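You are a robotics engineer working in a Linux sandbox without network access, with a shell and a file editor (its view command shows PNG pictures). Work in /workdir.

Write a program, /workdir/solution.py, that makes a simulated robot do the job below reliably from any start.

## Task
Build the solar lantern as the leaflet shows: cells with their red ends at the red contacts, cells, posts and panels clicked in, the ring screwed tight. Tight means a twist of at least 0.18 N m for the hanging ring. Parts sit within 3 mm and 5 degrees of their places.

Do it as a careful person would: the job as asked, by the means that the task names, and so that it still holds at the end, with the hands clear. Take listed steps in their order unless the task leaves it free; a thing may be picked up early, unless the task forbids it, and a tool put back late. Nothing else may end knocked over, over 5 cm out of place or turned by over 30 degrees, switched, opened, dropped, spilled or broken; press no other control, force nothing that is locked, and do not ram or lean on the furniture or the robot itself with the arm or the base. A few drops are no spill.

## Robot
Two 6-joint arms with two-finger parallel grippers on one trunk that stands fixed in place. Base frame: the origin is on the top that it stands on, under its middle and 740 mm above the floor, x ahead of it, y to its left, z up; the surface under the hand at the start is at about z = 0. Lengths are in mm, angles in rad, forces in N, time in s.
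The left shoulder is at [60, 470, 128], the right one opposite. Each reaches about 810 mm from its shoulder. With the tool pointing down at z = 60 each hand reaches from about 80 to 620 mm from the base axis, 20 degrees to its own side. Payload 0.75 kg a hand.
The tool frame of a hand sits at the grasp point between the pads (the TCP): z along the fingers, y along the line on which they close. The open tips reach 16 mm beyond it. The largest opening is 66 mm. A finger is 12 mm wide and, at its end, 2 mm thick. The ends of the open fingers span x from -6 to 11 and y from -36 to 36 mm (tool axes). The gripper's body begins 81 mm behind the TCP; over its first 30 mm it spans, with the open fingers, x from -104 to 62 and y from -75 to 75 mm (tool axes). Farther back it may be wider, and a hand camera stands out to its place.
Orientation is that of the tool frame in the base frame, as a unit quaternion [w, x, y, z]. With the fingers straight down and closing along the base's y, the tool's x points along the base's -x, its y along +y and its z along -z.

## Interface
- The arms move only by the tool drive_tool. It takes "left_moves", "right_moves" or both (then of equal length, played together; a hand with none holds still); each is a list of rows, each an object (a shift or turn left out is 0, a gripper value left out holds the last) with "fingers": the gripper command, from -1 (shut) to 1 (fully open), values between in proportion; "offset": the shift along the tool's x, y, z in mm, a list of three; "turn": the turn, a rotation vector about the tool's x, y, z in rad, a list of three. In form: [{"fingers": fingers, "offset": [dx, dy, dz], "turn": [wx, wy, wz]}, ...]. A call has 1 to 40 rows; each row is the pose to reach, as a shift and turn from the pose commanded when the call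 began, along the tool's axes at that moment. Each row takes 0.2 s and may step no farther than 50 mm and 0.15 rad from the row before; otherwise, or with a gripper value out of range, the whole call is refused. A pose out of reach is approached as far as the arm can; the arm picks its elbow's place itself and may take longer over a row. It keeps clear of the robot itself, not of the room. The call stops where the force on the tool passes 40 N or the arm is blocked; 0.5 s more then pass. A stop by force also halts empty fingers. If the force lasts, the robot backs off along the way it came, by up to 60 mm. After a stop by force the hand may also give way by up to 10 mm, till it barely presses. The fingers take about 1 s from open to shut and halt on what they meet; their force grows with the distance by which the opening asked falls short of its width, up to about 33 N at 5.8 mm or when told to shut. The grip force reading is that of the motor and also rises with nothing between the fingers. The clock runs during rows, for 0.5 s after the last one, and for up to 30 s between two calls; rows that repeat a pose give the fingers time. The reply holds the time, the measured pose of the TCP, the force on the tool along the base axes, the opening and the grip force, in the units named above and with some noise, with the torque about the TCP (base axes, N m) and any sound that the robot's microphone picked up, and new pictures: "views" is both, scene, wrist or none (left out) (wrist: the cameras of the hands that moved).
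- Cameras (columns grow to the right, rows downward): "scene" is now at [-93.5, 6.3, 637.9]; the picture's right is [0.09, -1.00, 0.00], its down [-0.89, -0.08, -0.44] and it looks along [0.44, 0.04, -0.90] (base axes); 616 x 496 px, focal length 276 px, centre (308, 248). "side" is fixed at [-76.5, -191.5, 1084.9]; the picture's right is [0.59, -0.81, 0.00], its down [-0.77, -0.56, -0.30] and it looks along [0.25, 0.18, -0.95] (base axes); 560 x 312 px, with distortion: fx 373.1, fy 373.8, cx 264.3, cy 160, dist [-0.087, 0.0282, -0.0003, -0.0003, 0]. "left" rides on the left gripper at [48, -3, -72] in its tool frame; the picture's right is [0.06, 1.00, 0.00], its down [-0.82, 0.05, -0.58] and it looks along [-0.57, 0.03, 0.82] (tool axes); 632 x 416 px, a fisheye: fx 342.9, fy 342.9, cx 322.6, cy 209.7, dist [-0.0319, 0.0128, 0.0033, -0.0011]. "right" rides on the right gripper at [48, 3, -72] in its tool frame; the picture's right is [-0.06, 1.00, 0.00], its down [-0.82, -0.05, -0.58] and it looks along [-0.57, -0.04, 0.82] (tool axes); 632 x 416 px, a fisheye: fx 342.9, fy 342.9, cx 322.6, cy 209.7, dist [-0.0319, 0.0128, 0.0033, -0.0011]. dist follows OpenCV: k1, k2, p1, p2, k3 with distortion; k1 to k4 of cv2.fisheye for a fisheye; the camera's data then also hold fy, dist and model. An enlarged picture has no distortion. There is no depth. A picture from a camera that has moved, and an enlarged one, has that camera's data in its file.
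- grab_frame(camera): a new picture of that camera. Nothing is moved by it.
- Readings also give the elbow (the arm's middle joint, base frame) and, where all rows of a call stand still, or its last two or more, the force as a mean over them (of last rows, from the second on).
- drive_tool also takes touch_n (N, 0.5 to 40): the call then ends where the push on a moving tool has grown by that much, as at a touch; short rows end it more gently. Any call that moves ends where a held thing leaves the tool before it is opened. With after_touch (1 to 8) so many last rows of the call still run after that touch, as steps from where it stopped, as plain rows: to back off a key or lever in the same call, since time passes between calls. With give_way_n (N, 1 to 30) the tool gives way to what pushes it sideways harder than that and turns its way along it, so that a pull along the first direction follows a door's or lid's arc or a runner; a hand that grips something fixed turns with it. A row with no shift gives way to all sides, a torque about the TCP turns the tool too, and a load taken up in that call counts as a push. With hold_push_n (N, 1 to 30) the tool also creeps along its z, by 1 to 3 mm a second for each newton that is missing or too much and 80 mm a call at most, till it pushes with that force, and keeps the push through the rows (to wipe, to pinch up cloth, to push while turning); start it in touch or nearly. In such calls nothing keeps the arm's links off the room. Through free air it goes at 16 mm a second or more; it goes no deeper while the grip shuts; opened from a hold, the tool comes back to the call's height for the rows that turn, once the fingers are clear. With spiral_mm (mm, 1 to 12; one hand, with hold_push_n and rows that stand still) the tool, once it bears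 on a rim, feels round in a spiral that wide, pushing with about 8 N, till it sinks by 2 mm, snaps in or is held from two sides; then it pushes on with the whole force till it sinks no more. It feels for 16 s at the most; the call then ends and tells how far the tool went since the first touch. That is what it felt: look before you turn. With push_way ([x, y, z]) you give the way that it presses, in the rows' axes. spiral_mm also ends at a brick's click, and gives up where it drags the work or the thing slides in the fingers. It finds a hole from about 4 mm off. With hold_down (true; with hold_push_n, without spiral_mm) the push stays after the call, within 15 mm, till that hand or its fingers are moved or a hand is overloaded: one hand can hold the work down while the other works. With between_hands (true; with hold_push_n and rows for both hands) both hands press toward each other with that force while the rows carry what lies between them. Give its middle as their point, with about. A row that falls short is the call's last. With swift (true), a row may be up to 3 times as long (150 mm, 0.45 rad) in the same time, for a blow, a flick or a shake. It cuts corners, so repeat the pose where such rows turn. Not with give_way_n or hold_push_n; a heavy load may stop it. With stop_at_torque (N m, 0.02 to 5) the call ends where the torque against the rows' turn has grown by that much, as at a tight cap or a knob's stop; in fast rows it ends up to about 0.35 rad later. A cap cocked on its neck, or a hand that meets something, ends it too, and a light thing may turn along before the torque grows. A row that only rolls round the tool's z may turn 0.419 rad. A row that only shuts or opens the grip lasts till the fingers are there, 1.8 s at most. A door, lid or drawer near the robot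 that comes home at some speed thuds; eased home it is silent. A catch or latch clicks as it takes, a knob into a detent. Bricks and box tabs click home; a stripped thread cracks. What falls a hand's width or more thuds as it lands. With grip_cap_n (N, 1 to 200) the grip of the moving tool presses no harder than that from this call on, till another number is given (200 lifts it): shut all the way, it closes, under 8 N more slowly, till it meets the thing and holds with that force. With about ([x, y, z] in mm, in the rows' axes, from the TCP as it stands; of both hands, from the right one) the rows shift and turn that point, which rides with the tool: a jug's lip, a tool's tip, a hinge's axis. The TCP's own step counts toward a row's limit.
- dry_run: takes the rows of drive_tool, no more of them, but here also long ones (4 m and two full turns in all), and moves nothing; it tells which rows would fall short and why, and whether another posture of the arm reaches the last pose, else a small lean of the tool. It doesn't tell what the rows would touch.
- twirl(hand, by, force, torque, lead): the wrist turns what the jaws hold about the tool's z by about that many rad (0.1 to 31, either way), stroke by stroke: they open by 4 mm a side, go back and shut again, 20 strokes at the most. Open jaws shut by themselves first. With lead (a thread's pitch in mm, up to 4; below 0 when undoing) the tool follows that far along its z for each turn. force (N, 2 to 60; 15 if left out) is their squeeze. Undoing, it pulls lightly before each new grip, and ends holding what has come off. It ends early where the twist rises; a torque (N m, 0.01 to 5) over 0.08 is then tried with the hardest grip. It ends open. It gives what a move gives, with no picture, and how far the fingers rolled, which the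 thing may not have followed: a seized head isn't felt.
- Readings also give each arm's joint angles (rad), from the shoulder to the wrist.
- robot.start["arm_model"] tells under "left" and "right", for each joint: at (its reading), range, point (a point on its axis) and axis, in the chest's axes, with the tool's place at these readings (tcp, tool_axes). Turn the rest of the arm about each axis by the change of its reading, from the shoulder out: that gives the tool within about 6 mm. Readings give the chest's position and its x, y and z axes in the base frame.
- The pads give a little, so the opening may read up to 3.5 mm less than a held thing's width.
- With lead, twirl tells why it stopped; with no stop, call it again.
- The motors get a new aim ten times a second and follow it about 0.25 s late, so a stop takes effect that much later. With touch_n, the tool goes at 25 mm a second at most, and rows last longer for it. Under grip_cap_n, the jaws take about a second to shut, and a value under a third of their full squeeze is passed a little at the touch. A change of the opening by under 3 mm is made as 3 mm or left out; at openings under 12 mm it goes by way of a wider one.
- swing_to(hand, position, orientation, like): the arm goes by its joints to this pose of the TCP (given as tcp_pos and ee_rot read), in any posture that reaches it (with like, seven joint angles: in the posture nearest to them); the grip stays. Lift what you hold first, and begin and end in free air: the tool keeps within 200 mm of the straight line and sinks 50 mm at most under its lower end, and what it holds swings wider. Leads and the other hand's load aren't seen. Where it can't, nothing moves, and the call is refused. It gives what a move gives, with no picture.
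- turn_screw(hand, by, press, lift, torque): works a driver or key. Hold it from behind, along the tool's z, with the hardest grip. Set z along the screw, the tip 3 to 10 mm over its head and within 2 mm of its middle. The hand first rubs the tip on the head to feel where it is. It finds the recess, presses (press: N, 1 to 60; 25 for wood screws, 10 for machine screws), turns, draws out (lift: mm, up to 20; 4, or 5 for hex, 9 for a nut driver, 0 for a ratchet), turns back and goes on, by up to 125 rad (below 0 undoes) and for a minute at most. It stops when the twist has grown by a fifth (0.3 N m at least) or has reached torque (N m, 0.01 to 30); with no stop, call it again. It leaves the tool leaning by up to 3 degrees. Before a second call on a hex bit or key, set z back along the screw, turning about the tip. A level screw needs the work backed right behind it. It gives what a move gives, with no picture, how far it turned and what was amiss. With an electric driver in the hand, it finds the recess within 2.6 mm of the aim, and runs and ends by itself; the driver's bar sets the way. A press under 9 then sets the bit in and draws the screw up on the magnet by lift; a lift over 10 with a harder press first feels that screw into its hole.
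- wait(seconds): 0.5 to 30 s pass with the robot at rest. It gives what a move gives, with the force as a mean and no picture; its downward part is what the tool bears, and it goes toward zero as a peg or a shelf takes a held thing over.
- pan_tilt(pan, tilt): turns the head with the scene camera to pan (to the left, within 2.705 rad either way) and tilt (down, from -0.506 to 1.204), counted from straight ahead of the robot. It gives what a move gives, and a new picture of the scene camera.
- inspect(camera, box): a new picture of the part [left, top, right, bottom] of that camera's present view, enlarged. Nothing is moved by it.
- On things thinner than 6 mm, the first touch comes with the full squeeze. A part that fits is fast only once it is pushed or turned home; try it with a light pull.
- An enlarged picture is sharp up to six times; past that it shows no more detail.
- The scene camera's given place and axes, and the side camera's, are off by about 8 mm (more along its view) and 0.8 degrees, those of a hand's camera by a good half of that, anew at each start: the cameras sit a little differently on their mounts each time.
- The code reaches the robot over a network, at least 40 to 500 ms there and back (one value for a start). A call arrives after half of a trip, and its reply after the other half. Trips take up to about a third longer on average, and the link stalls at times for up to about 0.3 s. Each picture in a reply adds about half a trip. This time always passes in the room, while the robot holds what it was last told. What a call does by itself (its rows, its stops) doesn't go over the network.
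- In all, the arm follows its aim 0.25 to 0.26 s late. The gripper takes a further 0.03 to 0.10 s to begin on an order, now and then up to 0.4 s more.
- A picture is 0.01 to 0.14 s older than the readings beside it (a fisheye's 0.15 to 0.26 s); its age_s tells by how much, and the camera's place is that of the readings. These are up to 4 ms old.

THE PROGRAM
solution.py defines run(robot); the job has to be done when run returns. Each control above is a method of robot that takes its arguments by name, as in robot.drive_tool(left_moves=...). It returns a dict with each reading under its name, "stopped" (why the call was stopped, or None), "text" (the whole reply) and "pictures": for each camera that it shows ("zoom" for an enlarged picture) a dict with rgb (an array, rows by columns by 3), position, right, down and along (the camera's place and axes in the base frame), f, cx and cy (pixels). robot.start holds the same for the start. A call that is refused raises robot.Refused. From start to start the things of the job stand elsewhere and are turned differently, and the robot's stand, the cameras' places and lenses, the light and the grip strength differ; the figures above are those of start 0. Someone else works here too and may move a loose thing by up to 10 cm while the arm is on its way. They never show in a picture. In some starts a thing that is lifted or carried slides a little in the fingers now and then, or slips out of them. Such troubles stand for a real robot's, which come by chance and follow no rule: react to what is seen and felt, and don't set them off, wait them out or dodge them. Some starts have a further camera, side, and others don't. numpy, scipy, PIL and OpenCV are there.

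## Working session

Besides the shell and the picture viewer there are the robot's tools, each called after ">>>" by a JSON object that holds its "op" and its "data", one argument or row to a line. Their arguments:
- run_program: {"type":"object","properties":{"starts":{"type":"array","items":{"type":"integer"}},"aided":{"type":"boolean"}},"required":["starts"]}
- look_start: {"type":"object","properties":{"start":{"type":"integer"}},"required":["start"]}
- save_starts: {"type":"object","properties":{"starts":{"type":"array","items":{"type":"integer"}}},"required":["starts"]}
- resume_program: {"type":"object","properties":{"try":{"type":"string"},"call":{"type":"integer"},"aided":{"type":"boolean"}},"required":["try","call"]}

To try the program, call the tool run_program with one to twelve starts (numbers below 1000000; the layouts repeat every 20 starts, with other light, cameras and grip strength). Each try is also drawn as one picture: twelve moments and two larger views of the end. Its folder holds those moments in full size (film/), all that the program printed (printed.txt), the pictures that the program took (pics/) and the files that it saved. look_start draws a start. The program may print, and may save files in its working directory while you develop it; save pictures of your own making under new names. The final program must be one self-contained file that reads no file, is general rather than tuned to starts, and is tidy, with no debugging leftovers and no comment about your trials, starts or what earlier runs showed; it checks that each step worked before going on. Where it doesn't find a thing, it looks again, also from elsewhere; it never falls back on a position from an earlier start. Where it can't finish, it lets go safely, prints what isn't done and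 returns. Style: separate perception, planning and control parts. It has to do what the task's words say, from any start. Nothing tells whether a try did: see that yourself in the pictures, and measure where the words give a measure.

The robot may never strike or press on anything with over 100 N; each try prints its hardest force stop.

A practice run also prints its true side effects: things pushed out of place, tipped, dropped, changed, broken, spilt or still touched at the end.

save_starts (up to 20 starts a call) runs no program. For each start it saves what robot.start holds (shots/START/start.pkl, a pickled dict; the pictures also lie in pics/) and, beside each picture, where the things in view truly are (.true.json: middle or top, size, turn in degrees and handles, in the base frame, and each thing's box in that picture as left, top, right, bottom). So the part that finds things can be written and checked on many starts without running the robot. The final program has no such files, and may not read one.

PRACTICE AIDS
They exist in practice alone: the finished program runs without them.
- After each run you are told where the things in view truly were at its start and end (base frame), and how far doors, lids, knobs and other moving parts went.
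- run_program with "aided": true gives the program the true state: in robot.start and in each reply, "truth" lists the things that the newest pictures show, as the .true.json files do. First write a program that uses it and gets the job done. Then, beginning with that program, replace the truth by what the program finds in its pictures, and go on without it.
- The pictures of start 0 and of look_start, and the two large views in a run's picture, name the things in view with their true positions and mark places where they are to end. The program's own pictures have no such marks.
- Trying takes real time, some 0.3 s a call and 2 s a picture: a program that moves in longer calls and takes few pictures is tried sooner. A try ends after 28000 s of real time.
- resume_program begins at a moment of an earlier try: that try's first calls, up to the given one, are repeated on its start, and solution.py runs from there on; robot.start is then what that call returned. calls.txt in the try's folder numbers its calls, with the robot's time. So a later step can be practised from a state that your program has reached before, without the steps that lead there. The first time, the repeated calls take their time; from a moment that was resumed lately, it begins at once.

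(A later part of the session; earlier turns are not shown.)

```bash
cd /workdir && sed -n 1,160p src/e_kin.py; cat src/f_arm.py
```

```text
# ---------------------------------------------------------------- planning: kinematics

JOINTS = [0, 1, 3, 4, 5, 6]
ELBOW_LIMIT = -548.0    # a wall stands to the right of the work top


class Chain:
    """An arm's six joints as its motors reckon them."""

    def __init__(self, model, chest):
        self.zero = np.array(model["at"])[JOINTS]
        self.limits = np.array(model["range"])[JOINTS]
        self.points = np.array(model["point"])[JOINTS] + chest
        self.axes = unit(np.array(model["axis"])[JOINTS])
        self.tip = Pose(np.add(model["tcp"], chest), from_axes(*model["tool_axes"]))
        self.handedness = np.sign(self.axes[5] @ self.tip.R[:, 2])     # of the last joint, about the tool's z

    def walk(self, q):
        """The joints' axes and points, and the tool's pose."""
        R, shift = np.eye(3), np.zeros(3)
        axes, points = np.empty((6, 3)), np.empty((6, 3))
        for i, angle in enumerate(q - self.zero):
            axes[i], points[i] = R @ self.axes[i], R @ self.points[i] + shift
            R = R @ rot(self.axes[i] * angle)
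            shift = points[i] - R @ self.points[i]
        return axes, points, Pose(shift, R) @ self.tip

    def pose(self, q):
        return self.walk(q)[2]

    def jacobian(self, q, point):
        """How a point that rides with the tool shifts and turns with each joint."""
        axes, points, _ = self.walk(q)
        return np.vstack([np.cross(axes, point - points).T, axes.T])

    def sharpened(self, q, tcp):
        """The joints' coarse readings, changed by as little as makes them agree with the tool's finer one."""
        return q + np.linalg.pinv(self.jacobian(q, np.array(tcp))[:3]) @ (tcp - self.pose(q).p)

    def weight(self, q):
        """The torques, in N m, that the arm's own weight puts on its joints."""
        axes, points, tool = self.walk(q)
        torques = np.zeros(6)
        for newtons, place, carriers in ((6.5, points[2], 2), (2.0, points[4], 3), (7.0, tool([-8, 0, -125]), 6)):
            torques[:carriers] -= newtons * np.cross(axes, place - points)[:carriers, 2] / 1000
        return torques

    def seed(self, pose):
        """Joints that reach toward the pose with the elbow up."""
        foot = self.points[0]
        azimuth = [np.arctan2(p[1] - foot[1], p[0] - foot[0]) for p in (pose([0, 0, -200]), self.points[4])]
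        waist = self.zero[0] + self.axes[0, 2] * wrap(azimuth[0] - azimuth[1], 2 * np.pi)
        q = np.array([waist, 0, 1.6, 0, 1.5, 0])
        axes, _, tool = self.walk(q)
        between = tool.R.T @ pose.R
        q[5] = np.arctan2(between[1, 0] - between[0, 1], between[0, 0] + between[1, 1]) * (axes[5] @ tool.R[:, 2])
        return q

    def solve(self, pose, near=None):
        """The joints for a pose, next to near if that is given; None if there are none."""
        q = self.seed(pose) if near is None else np.array(near, float)
        for _ in range(25):
            axes, points, tool = self.walk(q)
            miss = np.r_[(pose.p - tool.p) / 300, rotvec(pose.R @ tool.R.T)]
            if np.abs(miss).max() < 1e-6:
                return q if near is not None else np.r_[q[:5], wrap(q[5], 2 * np.pi)]
            J = np.vstack([np.cross(axes, tool.p - points).T / 300, axes.T])
            step = np.linalg.solve(J.T @ J + 1e-6 * np.eye(6), J.T @ miss)
            q += step * min(1.0, 0.5 / np.abs(step).max())
        return None


class Hand:
    """Where one gripper truly is: its chain, with the joints' offsets that were found by sight."""

    def __init__(self, side, start):
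        self.side = side
        self.chain = Chain(start["arm_model"][side], np.array(start["chest position"]))
        self.offsets = np.zeros(6)
        self.q, self.width, self.load = self.chain.zero, WIDEST, None
        self.tool = Body(palm_shape())
        self.mount = self.chain.tip.inv() @ camera_pose(start["pictures"][side])
        self.camera = Body(lens_shape(), self.mount, self.tool)
        self.fingers = [Body(finger_shape(s), parent=self.tool) for s in SIDES]
        self.pinch = Body(local=PINCH, parent=self.tool)
        self.bodies = [self.tool, self.camera] + self.fingers
        self.failures = []      # poses in which it has lately failed to take something
        self.update(self.q, WIDEST)

    @property
    def foot(self):
        return self.chain.points[0] * [1, 1, 0]

    @property
    def grip(self):
        """The tool's pose in the frame of the part that it holds."""
        return (self.pinch.local @ self.load.local).inv()

    def update(self, q, width):
        self.q, self.width = q, width
        self.tool.local = self.pose_at(q)
        for s, finger in zip(SIDES, self.fingers):
            finger.local = Pose([0, s * width / 2, 0])

    def hold(self, part, grip):
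        self.load, self.pinch.local = part, PINCH
        part.parent, part.local = self.pinch, PINCH.inv() @ grip.inv()

    def drop(self):
        """The load has gone; till it is seen again it is taken to lie below."""
        part, pose = self.load, self.load.pose
        self.load, part.parent, part.local = None, None, flat(*pose.p[:2], part.kind.rest, pose.yaw)

    def pose_at(self, q):
        return self.chain.pose(q + self.offsets)

    def joints_for(self, pose, near=None):
        """The motor angles that put the tool at this pose, or None."""
        true = self.chain.solve(pose, None if near is None else near + self.offsets)
        return None if true is None else true - self.offsets

    def leeway(self, q):
        """How far, in rad, a posture is from the joints' limits, a straight elbow or wrist, the wall and the mast."""
        if q is None:
            return -1.0
        points, limits = self.chain.walk(q + self.offsets)[1], self.chain.limits
        forearm = np.linspace(points[2], points[4], 5)
        mast = np.linalg.norm(np.cross(forearm - MAST.p, MAST.R[:, 2]), axis=1).min()
        spare = min(points[2][1] - ELBOW_LIMIT, mast - 110)
        return min(*(q - limits[:, 0]), *(limits[:, 1] - q), (q[2] - 0.4) / 3, q[4] - 0.3, spare / 300)

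    def reaches(self, pose):
        """Whether the tool can get to a nearby pose."""
        return self.leeway(self.joints_for(pose, self.q)) > -0.04

    def pieces(self, pose, width=None, loaded=True):
        """The shapes and poses of the gripper, and of its load, with the tool at this pose."""
        width = self.width if width is None else width
        pieces = [(self.tool.shape, pose), (self.camera.shape, pose @ self.camera.local)]
        pieces += [(finger.shape, pose @ Pose([0, s * width / 2, 0])) for s, finger in zip(SIDES, self.fingers)]
        if loaded and self.load:
            pieces.append((self.load.shape, pose @ self.grip.inv()))
        return pieces

    def imagined(self, pose, width, part=None, grip=None):
        """A copy of this hand at another pose, to plan with."""
        ghost = copy.copy(self)
        ghost.q, ghost.width = self.joints_for(pose), width
        ghost.pinch, ghost.load = Body(), part and Body(part.shape, grip.inv())
        return ghost

    def azimuth(self, point):
        """The direction, in degrees, from the shoulder to a point."""
        return np.degrees(np.arctan2(point[1] - self.foot[1], point[0] - self.foot[0]))


# ---------------------------------------------------------------- planning: room, routes and grips



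# ---------------------------------------------------------------- control

STIFFNESS = np.array([43.0, 265.0, 227.0, 78.0, 37.0, 17.0])    # N m per rad
DRAG = np.array([4.5, 0.3, 0.3, 2.0, 1.3, 3.7]) / 1000          # rad of lag from friction without load
DROOP = np.array([0, 0, 0, 0, -0.002, 0])                       # rad by which a freed joint rests off its aim
SHOULDER = np.eye(6)[1]
NOTCH = 0.0008                                                  # half a step of a motor, in rad


class Setback(Exception):
    """Something did not go as planned."""


MISHAPS = (Setback, ValueError, np.linalg.LinAlgError, cv2.error)     # a fit or a plan may also come out degenerate


class Link:
    """Calls the robot, and keeps the hands' models abreast of its readings."""

    def __init__(self, robot):
        self.robot = robot
        self.hands = [Hand(side, robot.start) for side in ("left", "right")]
        self.snaps = self.pops = 0      # how often a click fit has been heard to take, and to let go
        self.reply = robot.start

    @property
    def clicks(self):
        return self.snaps - self.pops

    def call(self, name, **arguments):
        try:
            reply = getattr(self.robot, name)(**arguments)
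        except self.robot.Refused as refusal:
            raise Setback(f"{name} was refused: {refusal}") from refusal
        sounds = " ".join(line for line in reply["text"].splitlines() if line.startswith("heard"))
        self.snaps, self.pops = self.snaps + sounds.count("snap"), self.pops + sounds.count("pop")
        if "left_tcp_pos" in reply:
            self.reply = reply
            for hand in self.hands:
                angles = np.array(reply[f"{hand.side}_joint angles"])[JOINTS]
                hand.update(hand.chain.sharpened(angles, reply[f"{hand.side}_tcp_pos"]), reply[f"{hand.side}_grip_width"])
        return reply


class Arm:
    """Drives one soft arm, aiming each joint ahead of its goal by what weight and friction cost it."""

    def __init__(self, link, hand):
        self.link, self.hand, self.chain = link, hand, hand.chain
        self.way = np.ones(6)
        self.bias, self.droop = np.zeros((2, 6)), DROOP
        self.aim = hand.q - self.chain.weight(hand.q) / STIFFNESS
        self.in_step = False

    def lag(self, q, way):
        sag = self.chain.weight(q) / STIFFNESS
        return sag - way * (DRAG + 0.56 * np.abs(sag)) + np.where(way > 0, *self.bias)

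    def neutral(self, step=0.0):
        """The aim that bears just the arm's weight, where it is or a step further on."""
        q = self.hand.q + step
        return q - self.chain.weight(q) / STIFFNESS - self.droop

    def learn(self, miss, gain):
        """Correct the lag, for the way each joint went last, by how far it has come to rest beyond its goal."""
        self.bias = np.clip(self.bias + gain * np.clip(miss, -0.008, 0.008) * [self.way > 0, self.way < 0], -0.02, 0.02)

    def driven(self, step, joints, push=0.0):
        """The aim for a step or a push, in which only these joints are driven through their friction."""
        moving = np.isin(range(6), joints) & (np.abs(step + push) > NOTCH / 2)
        self.way = np.where(moving, np.sign(step + push), self.way)
        q = self.hand.q + step
        return np.where(moving, q - self.lag(q, self.way), self.neutral(step)) + push

    def synchronise(self):
        """After a stop the commanded pose is uncertain; in free air, command it outright."""
        if not self.in_step:
            aim = self.neutral()
            pose = self.chain.pose(aim)
            *xyz, w = Rotation.from_matrix(pose.R).as_quat().tolist()
            like = np.insert(aim, 2, 0.0).tolist()
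            with contextlib.suppress(Setback):
                self.link.call("swing_to", hand=self.hand.side, position=pose.p.tolist(), orientation=[w, *xyz], like=like)
                self.aim, self.in_step = aim, True

    def send(self, aims):
        """Play a list of joint aims, one a row."""
        while aims:
            origin, rows = self.chain.pose(self.aim), []
            for aim in aims[:40]:
                twist = origin.twist_to(self.chain.pose(aim))
                if np.linalg.norm(twist[3:]) > 2.9:
                    break
                rows.append({"offset": twist[:3].tolist(), "turn": twist[3:].tolist()})
            reply = self.link.call("drive_tool", **{f"{self.hand.side}_moves": rows})
            self.aim, aims = aims[len(rows) - 1], aims[len(rows):]
            stopped, load = reply["stopped"] or ("at the end of its reach" * ("out of reach" in reply["text"])), self.hand.load
            if stopped:
                self.aim, self.in_step = self.hand.q, False
            if load and ("left the tool" in stopped or self.hand.width < max(0 if load.upturned else load.kind.width - 5.5, 0.5)):
                self.hand.drop()
                raise Setback(f"the {load.kind.name} slipped out of the fingers")
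            if stopped:
                raise Setback(f"the arm was {stopped}")

    def spaced(self, aims, pace):
        """Fill in aims so that no step is longer than pace."""
        filled = [self.aim]
        for aim in aims:
            count = int(stride(self.chain.pose(filled[-1]), self.chain.pose(aim)) / pace) + 1
            filled += list(np.linspace(filled[-1], aim, count + 1)[1:])
        return filled[1:]

    def follow(self, path, pace, free=True):
        """Go along a list of postures, easing in and out. In free air the misses teach the lag."""
        poses = [self.chain.pose(q) for q in path]
        lengths = np.cumsum([0] + [stride(a, b) + 1e-6 for a, b in zip(poses, poses[1:])])
        marks, step = [0.0], 0.0
        while marks[-1] < lengths[-1]:
            step = min(pace, 2 * step + 4, 0.45 * (lengths[-1] - marks[-1]) + 0.8)
            marks.append(marks[-1] + step)
        postures = np.array([np.interp(marks[1:], lengths, angles) for angles in np.transpose(path)]).T
        sent, driven, aims = self.hand.q, np.zeros(6, bool), [self.neutral()]
        for q in postures:
            moving = (np.abs(q - sent) > NOTCH) | (driven & ((q - sent) * self.way > 0))
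            self.way = np.where(moving, np.sign(q - sent), self.way)
            sent, driven = np.where(moving, q, sent), driven | moving
            aims.append(np.where(moving, q - self.lag(q, self.way), aims[-1]))
        self.send(self.spaced(aims[1:], 29.0) + aims[-1:])
        if free:
            self.learn((self.hand.q - sent) * driven, 0.35)

    def slide(self, goal, pace=10.0, free=True, via=()):
        """Move the tool straight to a pose, by way of others if those are named."""
        self.synchronise()
        path = [self.hand.q]
        for pose in [*via, goal]:
            leg = straight(self.hand, path[-1], pose)
            if leg is None or self.hand.leeway(leg[-1]) < -0.05:
                raise Setback("a pose is out of reach")
            path += leg[1:]
        self.follow(path, pace, free)

    def drag(self, way):
        """Move the tool some way along what it touches, bearing lightly on it."""
        start = self.hand.tool.pose.raised(-2.5)
        self.slide(start.shifted(way), 6.0, free=False, via=[start])
        self.relax()

    def travel(self, room, goal):
        self.synchronise()
        route = plan_route(self.hand, room, goal) or plan_escape(self.hand, room, goal)
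        if route is None:
            raise Setback("there is no free route")
        self.go(route)

    def go(self, route):
        self.synchronise()
        self.follow(route, 20.0 if self.hand.load else 26.0)

    def attempt(self, route):
        """Try a route with an empty hand. Returns whether it got to the end."""
        with contextlib.suppress(Setback):
            self.go(route)
            return True
        return False

    def settle(self, goal, point, tolerance=1.3):
        """Bring the tool to a pose, judged at a point that is given in its frame."""
        for _ in range(3):
            if np.linalg.norm(self.hand.tool.pose(point) - goal(point)) < tolerance and gap(self.hand.tool.pose, goal)[1] < 0.7:
                break
            self.slide(goal)

    def motion(self, point):
        """How a point, given in the tool's frame, shifts and turns with each joint."""
        return self.chain.jacobian(self.hand.q + self.hand.offsets, self.hand.tool.pose(point))

    def hover(self, goal, point, height):
        """Go to where a dip by the shoulder takes the tool to a pose, and a point that rides with it so far down."""
        q = self.hand.joints_for(goal, self.hand.q)
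        if q is None:
            raise Setback("a pose is out of reach")
        self.settle(self.hand.pose_at(q + SHOULDER * height / self.motion(point)[2, 1]), point)

    def dip(self, goal, point, height):
        """Lower a point by the shoulder, to some height over its goal, and steer it there with the wrist.

        While the shoulder moves, the wrist's joints are shaken free of their friction and settle close to their aims."""
        pose, J, step = self.hand.tool.pose, self.motion(point), np.zeros(6)
        miss = np.r_[goal(point) - pose(point), rotvec(goal.R @ pose.R.T)[2]]
        step[[1, 3, 4, 5]] = np.linalg.solve(J[[0, 1, 2, 5]][:, [1, 3, 4, 5]], miss)
        step += SHOULDER * height / J[2, 1]
        wanted, aim = self.hand.q + step, self.driven(step, [1, 5])
        self.send(self.spaced([aim], 8.0) + [aim])
        if height > 0:
            self.droop = self.droop + [0, 0, 0, 0.5, 0.5, 0] * np.clip(self.hand.q - wanted, -0.008, 0.008)

    def stir(self, point, radius):
        """Circle a point with the wrist, while the push on it stays as it is."""
        steps = np.linalg.solve(self.motion(point)[:2, 3:5], circle(radius, 0, 6)[:, :2].T).T
        self.send([self.aim + np.r_[0, 0, 0, step, 0] for step in steps for _ in range(2)] + [self.aim] * 2)

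    def press(self, force, point, sideways=(0, 0)):
        """Push down at a point, given in the tool's frame, and keep pushing. Only the shoulder goes along.

        Returns the force as it reads."""
        aim = self.driven(np.zeros(6), [1], np.r_[sideways, -force] @ self.motion(point)[:3] / 1000 / STIFFNESS)
        self.send(self.spaced([aim], 3.0) + [aim] * 2)
        return np.linalg.norm(self.link.reply[f"{self.hand.side}_force"])

    def relax(self):
        """Take the force off the tool without moving it."""
        self.send(self.spaced([self.neutral()], 6.0))

    def roll_left(self):
        """How much farther the tool can turn about its own axis."""
        return self.chain.limits[5, 1] - 0.2 - self.chain.handedness * self.hand.q[5]

    def roll(self, angle, pause=0):
        """Turn the tool about its own axis. Returns the twist on it, read after a pause of so many rows."""
        aim = self.aim + np.eye(6)[5] * angle * self.chain.handedness
        self.send(self.spaced([aim], 50.0) + [aim] * pause)
        return -self.hand.tool.pose.R[:, 2] @ self.link.reply[f"{self.hand.side}_torque"]

    def jaws(self, width):
        command = float(np.clip(2 * width / WIDEST - 1, -1, 1))
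        self.link.call("drive_tool", **{f"{self.hand.side}_moves": [{"fingers": command}]})
        return self.hand.width

    def squeeze(self, force):
        """Keep the jaws shut, from now on with no more than this force."""
        self.link.call("drive_tool", **{f"{self.hand.side}_moves": [{"fingers": -1.0}] * 3}, grip_cap_n=force)
```

```bash
cd /workdir && sed -n 160,557p src/e_kin.py; cat x_near.py x_prop.py x_job.py
```

```text
FOOT_RIM = 118.0
WORK_PLACE = np.array([205.0, 25.0, BASE.rest])
BETWEEN_JAWS = np.array([1, 0, 1, 0, 1, 0])     # the ways in which a held part can slide and swing
SLACK = 2.5     # how far the jaws open to let go
SLANT, EDGE_OPENING = 38, 19    # the tool's slope and its opening, as it reaches round the edge of a plate that lies flat
SIDESTEPS = [np.zeros(3)] + [rot_z(a) @ [r, 0, 0] for r in (25, 55, 110) for a in (180, 135, -135, 0, 90, -90, 45, -45)]


class Room:
    """Everything that a hand has to keep clear of."""

    def __init__(self, bodies):
        self.things = [(body.shape, body.pose.inv(), body.centre, body.pose(body.shape.skin)) for body in bodies]

    def clearance(self, pieces, enough=15.0):
        least = enough
        for shape, pose in pieces:
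            corners, centre, into_piece = pose(shape.vertices), pose(shape.centre), pose.inv()
            low, high = corners.min(0) - enough, corners.max(0) + enough
            least = min(least, corners[:, 2].min())
            for other, into_other, middle, skin in self.things:
                if np.linalg.norm(middle - centre) < shape.radius + other.radius + enough:
                    near = skin[((skin > low) & (skin < high)).all(1)]
                    if len(near):
                        least = min(least, shape.clearance(into_piece(near)).min())
                    least = min(least, other.clearance(into_other(corners)).min())
        return least


def stride(a, b):
    """The length of a step between two poses, with a turn counted at 200 mm a radian."""
    distance, angle = gap(a, b)
    return max(distance, 200 * np.radians(angle))


def straight(hand, q, goal):
    """Postures along a straight line from posture q to a pose; None if it leaves the arm's reach."""
    start, path = hand.pose_at(q), [q]
    for share in np.linspace(0, 1, int(stride(start, goal) / 8) + 2)[1:]:
        path.append(hand.joints_for(start.toward(goal, share), path[-1]))
        if path[-1] is None:
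            return None
    return path


def by_joints(start, end):
    """Postures between two others."""
    return list(np.linspace(start, end, int(np.abs(end - start) @ [30, 25, 20, 12, 12, 7]) + 3))


def passable(hand, room, path, margin):
    return (all(hand.leeway(q) > min(0, hand.leeway(hand.q)) - 0.02 for q in path)
            and all(room.clearance(hand.pieces(hand.pose_at(q))) >= margin for q in path))


def plan_route(hand, room, goal):
    """Postures from the present one to the goal, with as wide a berth as can be had; None if there are none."""
    return next(filter(None, (route_over(hand, room, goal, margin) for margin in (12.0, 7.0, 4.0))), None)


def route_over(hand, room, goal, margin):
    """Up as far as need be, across, and down."""
    ends = [hand.q, hand.joints_for(goal)]
    if hand.leeway(ends[1]) < 0:
        return None
    poses = [hand.pose_at(q) for q in ends]

    def climb(q, pose, height):
        least = min(margin, room.clearance(hand.pieces(pose)) - 1.5)
        for aside in SIDESTEPS:
            above = pose.shifted(rot_z(hand.azimuth(pose.p)) @ aside).raised(max(0, height - pose.p[2]))
            if passable(hand, room, [hand.joints_for(above, q)], margin):
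                path = straight(hand, q, above)
                if path and passable(hand, room, path[1:-1], least):
                    return path
        return None

    lowest = min(pose.p[2] for pose in poses)
    for height in np.arange(lowest, max(lowest + 100, 360), 25):
        up = climb(ends[0], poses[0], height)
        down = up and climb(ends[1], poses[1], height)
        if down:
            across = by_joints(up[-1], down[-1])
            if passable(hand, room, across, margin - 1):
                return up + across[1:-1] + down[::-1]
    return None


def plan_escape(hand, room, goal):
    """A route for a hand that can't climb straight from where it is: it first swings a little way by its joints."""
    least = min(7.0, room.clearance(hand.pieces(hand.tool.pose)) - 1.5)
    steps = np.random.default_rng(0).normal([0, -0.1, 0, 0, 0, 0], [0.08, 0.1, 0.15, 0.12, 0.2, 0.2], (300, 6))
    hops = (by_joints(hand.q, hand.q + step) for step in sorted(steps, key=lambda step: -hand.pose_at(hand.q + step).p[2]))
    for hop in itertools.islice((hop for hop in hops if passable(hand, room, hop[1:], least)), 6):
        ghost = copy.copy(hand)
        ghost.q = hop[-1]
        onward = plan_route(ghost, room, goal)
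        if onward:
            return hop + onward[1:]
    return None


def ease(hand, room, stations, brush=0.0):
    """How well the hand fits at each (pose, opening) of a list: more is better, below 0 it doesn't.

    It may brush things by so many mm."""
    q, leeway = None, 0.25
    for pose, _ in stations:
        q = hand.joints_for(pose, q)
        leeway = min(leeway, hand.leeway(q))
        if leeway < np.interp(brush, [-2.5, 0, 2], [0.04, 0.02, -0.03]):
            return -1.0
    clearance = brush + min(room.clearance(hand.pieces(pose, width, loaded=False), 8.0) for pose, width in stations)
    return -1.0 if clearance < 0.2 else 1 + np.sqrt(clearance) + 4 * leeway - 0.15 * abs(q[3]) - 0.05 * abs(q[5])


def headroom(room, part):
    """How far a part has to rise to be clear of everything."""
    return next((h for h in range(0, 160, 10) if room.clearance([(part.shape, part.pose.raised(h))]) > 4), 0)


def way_out(hand, part):
    """The tool's poses that lift a part.

    One that leans on something is drawn away from it; one that lies under the rim of the arm's foot is tipped up and drawn out."""
    tool, skin = hand.tool.pose, part.pose(part.shape.skin)
    if part.leaning:
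        return [tool.shifted(20 * part.pose.R[:, 2]).raised(5)]
    reach = np.linalg.norm(skin[:, :2] - hand.foot[:2], axis=1)
    if reach.min() > FOOT_RIM or skin[:, 2].max() > 35:
        return [tool.raised(25)]
    along = unit(part.pose.R[:, 0] * [1, 1, 0])
    along *= np.sign(along @ (part.centre - hand.foot))
    heel = Pose(skin[reach.argmin()])
    turn = np.cross(along, [0, 0, 1]) * 8 / (along @ (tool(FINGERTIP) - heel.p))
    tipped = (heel @ Pose(R=rot(turn)) @ heel.inv() @ tool).raised(2)
    drawn = tipped.shifted(along * (FOOT_RIM - reach.min() + 2))
    return [tipped, drawn, Pose(drawn.p, tool.R).raised(20)]


def backed(pose, distance):
    return pose @ Pose([0, 0, -distance])


def as_gripped(hand, place, grip):
    """The grip that a hand gets, from where it is, on a part at some place: the jaws align the part with their faces."""
    return grip.nudged((place @ grip).twist_to(hand.tool.pose) * BETWEEN_JAWS)


def widest(hand, room, least):
    """How far the jaws can open where they are."""
    return next((w for w in np.arange(WIDEST, least, -6) if room.clearance(hand.pieces(hand.tool.pose, w)) > 5), least)


def taking(kind, tool):
    """The (pose, opening) pairs that a hand goes through to take a part."""
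    wide = min(kind.width + 12, WIDEST)
    return [(tool, wide), (tool.raised(25), kind.width), (backed(tool, 20), wide), (backed(tool, 45), WIDEST)]


def putting(kind, tool, entry, retreat):
    """The (pose, opening) pairs that a hand goes through to put a part down and back away from it."""
    loose = kind.width + SLACK
    return [(tool, loose), (backed(tool, 15), loose), (backed(tool, retreat), loose), (tool.raised(entry + kind.hover), kind.width)]


def untried(hand, pose):
    """Whether a pose differs from those that the hand has failed to get to."""
    return all(stride(pose, old) > 30 for old in hand.failures)


def ranked(hand, room, options, brush=0.0):
    """Those of the (choice, stations) options that fit, as (ease, choice), the easiest first."""
    eased = [(ease(hand, room, stations, brush), choice) for choice, stations in options]
    return sorted([entry for entry in eased if entry[0] >= 0], key=lambda entry: -entry[0])


def ways_to_put(hand, room, kind, grip, place, entry, brush=0.0):
    """The poses in which a part, so gripped, can be put in a place."""
    poses = [place @ Pose(R=R) for R in kind.alike]
    return ranked(hand, room, [(pose, putting(kind, pose @ grip, entry, 40 - 8 * brush)) for pose in poses], brush)


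@dataclass
class Grasp:
    hand: Hand
    grip: Pose      # the tool in the part's frame
    take: Pose      # the turn that relabels the part's frame before it is taken
    put: Pose       # where the part is to end


def ways_to_take(hand, room, part, grips):
    """For each of the grips that a hand can get on a part: (grip, ease, the turn that relabels the part's frame)."""
    def options(grip):
        tools = [(Pose(R=R), part.pose @ Pose(R=R) @ grip) for R in part.kind.alike]
        return [(turn, taking(part.kind, tool)) for turn, tool in tools if untried(hand, tool)]

    best = [(grip, ranked(hand, room, options(grip))) for grip in grips]
    return [(grip, *takes[0]) for grip, takes in best if takes]


def plan_grasp(hand, room, part, takes, place, entry):
    """The best of a hand's ways to take a part that also puts it in a place, or None."""
    kind, grasps = part.kind, []
    for grip, taking_ease, turn in takes:
        for putting_ease, put in ways_to_put(hand, room, kind, grip, place, entry)[:1]:
            awkward = 0.02 * (180 - grip.lean) + 0.1 * np.linalg.norm(grip(FINGERTIP)[:2])
            grasps.append((taking_ease + putting_ease - awkward, Grasp(hand, grip, turn, put)))
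    for _, grasp in sorted(grasps, key=lambda entry: -entry[0]):
        lift = max(25, headroom(room, part))
        laden = hand.imagined((part.pose @ grasp.take @ grasp.grip).raised(lift), kind.width, part, grasp.grip)
        if laden.q is not None and plan_route(laden, room, (grasp.put @ grasp.grip).raised(entry + kind.hover)):
            return grasp
    return None


def plan_fitting(hands, room, part, seat):
    """A grasp that takes a part to its seat, or None."""
    nearest = sorted(hands, key=lambda hand: np.linalg.norm(hand.foot - [seat.p, part.pose.p], axis=1).sum())
    kind = part.kind
    grips = kind.spare if part.toppled and kind in (COLUMN, POST) else kind.grips
    grasps = (plan_grasp(hand, room, part, ways_to_take(hand, room, part, grips), seat, kind.entry) for hand in nearest)
    return next(filter(None, grasps), None)


def plan_approach(hand, room, seat):
    """The seat, turned so that the part in the hand can be brought to it with the most ease; None if it can't."""
    kind = hand.load.kind
    if kind is RING and hand.grip.lean < 170:
        return None     # it has to turn with the wrist
    ways = [wound_back(hand, pose) if kind is RING else pose
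            for _, pose in ways_to_put(hand, room, kind, hand.grip, seat, kind.entry, 2.0)]
    return next((pose for pose in ways if plan_route(hand, room, pose.raised(kind.entry + kind.hover) @ hand.grip)), None)


def relayings(hands, room, part, grips, rests, spots):
    """The grasps that set a part down on one of the spots, in one of its ways of resting."""
    takes = {hand: ways_to_take(hand, room, part, grips) for hand in hands}
    for spot, hand, rest, turn in itertools.product(spots, hands, rests, (0, 35, -35, 90)):
        grasp = plan_grasp(hand, room, part, takes[hand], flat(*spot, 0, hand.azimuth(spot) + turn) @ rest, 0)
        if grasp:
            yield grasp


def plan_detour(hands, room, part, seat, spots):
    """A grasp that stands a part on one of the spots, from where a new grasp takes it to its seat.

    A spot is preferred from which that works even if the part is set down a little amiss."""
    kind, narrow = part.kind, None
    for grasp in relayings(hands, room, part, kind.grips + kind.spare, kind.upright, spots):
        if plan_fitting(hands, room, Part(kind, grasp.put), seat):
            if all(plan_fitting(hands, room, Part(kind, grasp.put @ flat(4 * s, 4 * t, 0, 6 * s)), seat) for s in SIDES for t in SIDES):
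                return grasp
            narrow = narrow or grasp
    return narrow


def plan_turn(hands, room, part, seat, spots):
    """A grasp that lays a toppled part down anew, so that it can be righted."""
    for grasp in relayings(hands, room, part, part.kind.sideways if part.toppled else [], part.kind.falls, spots[::3]):
        laid = Part(part.kind, grasp.put)
        if plan_fitting(hands, room, laid, seat) or plan_detour(hands, room, laid, seat, spots[::3]):
            return grasp
    return None


@dataclass
class Flip:
    """A grip on the edge of a plate that lies upside down. The fingers slant down to it, and tip it up as they rise."""
    hand: Hand
    level: Pose     # the tool in the part's frame, once the plate is tipped up
    slanted: Pose   # and before
    length: float   # from that edge to the other

    def poses(self, part, roll):
        """The tool's poses with the edge down and tipped up, rolled by some degrees."""
        low, slant = part.pose @ self.slanted @ flat(0, 0, 0, roll), np.radians(SLANT)
        inward = unit(low.R[:, 2] * [1, 1, 0])
        return low, low.shifted(self.length * (1 - np.cos(slant)) * inward).raised(self.length * np.sin(slant) - 10)


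def plan_flip(hands, room, part):
    """The easiest way to turn an upturned plate over where it lies, or None."""
    flips = []
    for hand, yaw, roll in itertools.product(hands, range(0, 360, 90), (90, -90)):
        half = (part.shape.vertices @ rot_z(yaw))[:, 0].max()
        edge = flat(0, 0, 0, yaw) @ Pose([2.5 - half, 0, 5.3])
        grips = [edge @ Pose(R=rot_y(90 - slant) @ rot_z(roll)) @ Pose([0, 0, 9] - FINGERTIP) for slant in (0, SLANT)]
        flip = Flip(hand, *grips, 2 * half)
        ways = [flip.poses(part, turn) for turn in (0, 180)]
        eases = [ease(hand, room, [(low, EDGE_OPENING), (backed(low, 45), 40), (high.raised(20), EDGE_OPENING)], 1.0) for low, high in ways]
        if min(eases) >= 0 and untried(hand, ways[0][0]):
            flips.append((sum(eases), flip))
    for _, flip in sorted(flips, key=lambda entry: -entry[0]):
        (low, high), (_, over) = flip.poses(part, 0), flip.poses(part, 180)
        laden = flip.hand.imagined(high.raised(20), EDGE_OPENING, part, flip.level)
        if plan_route(flip.hand, room, backed(low, 45)) and plan_route(laden, room, over.raised(20)):
            return flip
    return None


def plan_rest(hand, room, spots):
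    """A place on one of the spots where the part in the hand can be set down, or None."""
    kind = hand.load.kind
    for rest, spot in itertools.product((kind.upright or [Pose()]) + kind.falls, spots):
        place = flat(*spot, 0, hand.azimuth(spot) if kind.falls else hand.load.pose.yaw) @ rest
        for _, pose in ways_to_put(hand, room, kind, hand.grip, place, 0, 2.0):
            if plan_route(hand, room, pose.raised(10) @ hand.grip):
                return pose
    return None


def wound_back(hand, place):
    """A round part's place, turned so that the wrist has its whole range left to screw it in."""
    q = hand.joints_for(place @ hand.grip)
    q[5] = -hand.chain.handedness * (hand.chain.limits[5, 1] - 0.2)
    return flat(*place.p, (hand.pose_at(q) @ hand.grip.inv()).yaw)


def summit(bodies, point):
    """The highest point of the bodies that lies straight over or under a point, or beside it by 2 mm; None if there is none."""
    above = point * [1, 1, 0] + [0, 0, 300]
    depth = min(cast(bodies, above + [dx, 0, 0], np.array([[0, 0, -1.0]]))[0][0] for dx in (0, 2))
    return above - [0, 0, depth] if depth < 300 else None


def plan_push(hand, room, point, way=np.zeros(3)):
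    """The tool's pose that sets the shut fingertips on a point from above, with room to go some way from there; or None."""
    for tilt in (0, 12, 24, 36):
        leans = [rot_z(a) @ rot_y(tilt) @ rot_z(-a) for a in range(0, 360, 45 if tilt else 360)]
        poses = [Pose(point, lean) @ grip(0, 0, hand.azimuth(point) + yaw) for lean in leans for yaw in range(0, 360, 45)]
        options = [(pose, [(pose.raised(6), 0), (pose.raised(20), 0), (pose.raised(6).shifted(way), 0)])
                   for pose in poses if untried(hand, pose)]
        for _, pose in ranked(hand, room, options, -2.5)[:3]:
            if plan_route(hand, room, pose.raised(20)):
                return pose
    return None


def ways_to_drag(part, bodies):
    """The shifts along the work top that take a part past the bodies; first those that leave a hand the most room over it."""
    skin = part.pose(part.shape.skin[::3]) + [0, 0, 2]
    least = min(3.0, berth(skin, bodies).min() - 1)
    ways = [way for way in circle(60, 0, 16) if 70 < (part.centre + way)[0] < 310
            and all(berth(skin + share * way, bodies).min() > least for share in (0.3, 0.65, 1))]
    return sorted(ways, key=lambda way: -berth(part.centre + way + [[0, 0, 20], [0, 0, 90]], bodies).sum())


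def tray_under(parts):
    """The tray that these parts wait on, taken to be a little wider than they stand."""
    corners = corners_of(parts)
    low, high = corners.min(0) - 20, corners.max(0) + 20
    return Body(Shape([block((low[0], high[0]), (low[1], high[1]), (0, TRAY_TOP), "slate")]))


def berth(points, bodies):
    """How far each point lies from the nearest of the bodies."""
    return np.min([body.shape.clearance(body.pose.inv()(points)) for body in bodies], axis=0)


def bare_spots(part, bodies):
    """Places on the work top with room to set a part down, those near the robot first."""
    grid = np.array([[x, y, 4.0] for x in range(90, 300, 20) for y in range(-200, 201, 20)])
    reach = np.linalg.norm((corners_of([part]) - part.centre)[:, :2], axis=1).max()
    free = (berth(grid, bodies) > max(33, 0.8 * reach + 5)) & (np.linalg.norm(grid - MAST.p, axis=1) > 100)
    return [point[:2] for point in grid[free]]


def plan_stand(base, bodies):
    """Where the lantern had best stand: as near to where both hands work at ease as there is room."""
    footprint = base.shape.skin[base.shape.skin[:, 2] < 5]
    stand = base.pose
    for share in np.linspace(0, 1, 30)[1:]:
        further = base.pose.shifted((WORK_PLACE - base.pose.p) * [share, share, 0])
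        if berth(further(footprint), bodies).min() < min(12, berth(stand(footprint), bodies).min()):
            break
        stand = further
    return stand


def plan_show(hand, room, eye):
    """A route that turns the face of a held pane toward a camera, or None."""
    middle = hand.foot * [0, 0.36, 0] + [230, 0, 170]
    facing = rot_z(np.degrees(np.arctan2(*(middle - eye)[1::-1])) - 90)
    for tilt in (25, 10):
        poses = [Pose(middle, facing @ rot_x(-tilt) @ R) @ Pose(-hand.load.shape.centre) @ hand.grip for R in hand.load.kind.alike]
        for pose in sorted(poses, key=lambda pose: stride(pose, hand.tool.pose)):
            route = plan_route(hand, room, pose)
            if route:
                return route
    return None


def gaze(hand, point, yaw, tilt, distance):
    """The tool's pose that shows a point in the camera's free half, just beyond the fingertips."""
    R = hand_down(yaw, tilt)
    return Pose(point - R @ (hand.camera.local.p * [1, 0, 1] + distance * unit([-0.38, 0, 1])), R)
import random,os
DROPS=(13,); NEAR=(62,92); DEV.armed=False; DEV.dropped=set(); DEV.lost=None; DEV.job=None
_insert=Builder.insert
def insert(job,hand,seat):
    DEV.armed=job.done in DROPS and job.done not in DEV.dropped and not job.setbacks; DEV.step=job.done; DEV.job=job
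    try: return _insert(job,hand,seat)
    finally: DEV.armed=False
Builder.insert=insert
_follow=Arm.follow
def follow(arm,path,pace,free=True):
    hand=arm.hand
    if DEV.armed and hand.load:
        d=random.Random(os.urandom(4)).uniform(*NEAR); c=DEV.job.bench.base.pose.p[:2]
        D=[np.linalg.norm((hand.pose_at(q)@hand.grip.inv())(hand.load.shape.centre)[:2]-c) for q in path]
        if D[0]>d>min(D):
            i=next(i for i,x in enumerate(D) if x<d); s=(D[i-1]-d)/(D[i-1]-D[i])
            DEV.armed=False; DEV.dropped.add(DEV.step)
            _follow(arm,path[:i]+[path[i-1]+s*(path[i]-path[i-1])],pace,free)
            kind=hand.load.kind; LOG('DROP',kind.name,round(d),ps(hand.load.pose)); DEV.lost=kind
            arm.jaws(hand.width+8); arm.jaws(0); hand.drop()
            raise Setback(f"the {kind.name} slipped out of the fingers")
    return _follow(arm,path,pace,free)
Arm.follow=follow
_survey=Bench.survey
def survey(b,*a):
    _survey(b,*a)
    if DEV.lost:
        b.scene.view(); T=DEV.truth or []; T=T['things'] if isinstance(T,dict) else T
        LOG('LANDED',[(x['centre'],x['yaw'],x['tilt'],x['foot_top_z']) for x in T if DEV.lost.name.split()[-1].lower() in x['name'].lower()],'seen',[ps(p.pose) for p in b.loose(DEV.lost)]); DEV.lost=None
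Bench.survey=survey
import random,os
DROPS=(13,); LEAN=57; SPIN=0; SIDE=-90; DEV.dropped=set(); DEV.lost=None
_fetch=Builder.fetch
def fetch(job,kind,seat):
    if job.done in DROPS and job.done not in DEV.dropped:
        DEV.dropped.add(job.done); b=job.bench; part=b.loose(kind)[0]; hand=b.hands[1]; arm=b.arms[hand]
        base=b.base.pose; dirs=[base.R@d for d in ([1,0,0],[-1,0,0],[0,1,0],[0,-1,0])]
        out=max(dirs,key=lambda d:d@(rot_z(SIDE)@[1,0,0])); az=np.degrees(np.arctan2(out[1],out[0]))
        room=Room(b.lantern()); R=rot_z(az)@rot_y(LEAN)@rot_z(SPIN); z=3.2-(kind.shape.vertices@R[2]).min()
        d=next(d for d in range(40,200) if room.clearance([(kind.shape,Pose(base.p*[1,1,0]+d*out+[0,0,z],R))])>3)
        place=Pose(base.p*[1,1,0]+(d+15)*out+[0,0,z+5],R); room=Room(b.surroundings(part))
        g=plan_grasp(hand,room,part,ways_to_take(hand,room,part,kind.grips),place,0); job.take(part,g)
        arm.travel(b.room(hand),g.put.raised(10)@hand.grip); goal=g.put.shifted(-17*out).raised(-7)@hand.grip
        arm.slide(goal,free=False); LOG('DROP',kind.name,ps(part.pose)); DEV.lost=kind
        arm.jaws(50); hand.drop(); arm.slide(backed(goal,35)); arm.jaws(0)
        raise Setback(f"the {kind.name} slipped out of the fingers")
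    return _fetch(job,kind,seat)
Builder.fetch=fetch
_survey=Bench.survey
def survey(b,*a):
    _survey(b,*a)
    if DEV.lost:
        b.scene.view(); T=DEV.truth or []; T=T['things'] if isinstance(T,dict) else T
        LOG('LANDED',[(x['centre'],x['yaw'],x['tilt'],x['foot_top_z']) for x in T if DEV.lost.name.split()[-1].lower() in x['name'].lower()],'seen',[ps(p.pose) for p in b.loose(DEV.lost)]); DEV.lost=None
Bench.survey=survey
def TT(*names):
    T=DEV.truth or []; T=T['things'] if isinstance(T,dict) else T; B=[x for x in T if 'base' in x['name']]
    if not B: return
    B=flat(*B[0]['centre'][:2],0,B[0]['yaw']); f=lambda x:B.inv()(x['centre'])[:2]
    LOG('TRUE base',ps(B),'; '.join(f"{x['name']} {f(x).round(0)} z{x['foot_top_z'][0]} y{wrap(x['yaw']-B.yaw):.0f} t{x['tilt']}" for x in T if names[0] in x['name'] and np.abs(f(x)).max()<60))
STATE=None; STOP=18
class Stop(Exception): pass
_install,_recover,_prepare=Builder.install,Builder.recover,Bench.prepare
def install(job,kind,seat):
    if not job.setbacks: SAVE(f'state{job.done}.pkl',(job,DEV.calls))
    if job.done>=STOP: raise Stop
    LOG('=== STEP',job.done,'call',DEV.calls,'real',round(time.time()-DEV.t0),'setbacks',job.setbacks)
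    _install(job,kind,seat); LOG('clicks',job.bench.link.clicks); TT(kind.name.split()[-1].lower())
def recover(job):
    SAVE(f'state{job.done}r{job.setbacks}.pkl',(job,DEV.calls)); LOG(f'=== STEP {job.done}r{job.setbacks} call',DEV.calls); _recover(job)
def prepare(b,n):
    try: _prepare(b,n)
    finally: LOG('cal',getattr(DEV,'cal',None))
    TRUTH(b.parts)
Builder.install,Builder.recover,Bench.prepare=install,recover,prepare
def run(robot):
    if STATE: job,DEV.calls=LOAD(zlib.decompress(base64.b85decode(STATE)),robot); DEV.bench=job.bench; DEV.link=job.bench.link
    else: DEV.bench=Bench(robot); job=Builder(DEV.bench)
    try:
        job.build(); job.finish(); job.bench.scene.view(corners_of(job.bench.lantern())); TT('')
    except Stop: pass
    except Exception: LOG(traceback.format_exc()); print(traceback.format_exc()[-400:])
    print('done',job.done,'unheard',job.unheard); LOG('end call',DEV.calls,'real',round(time.time()-DEV.t0))
```

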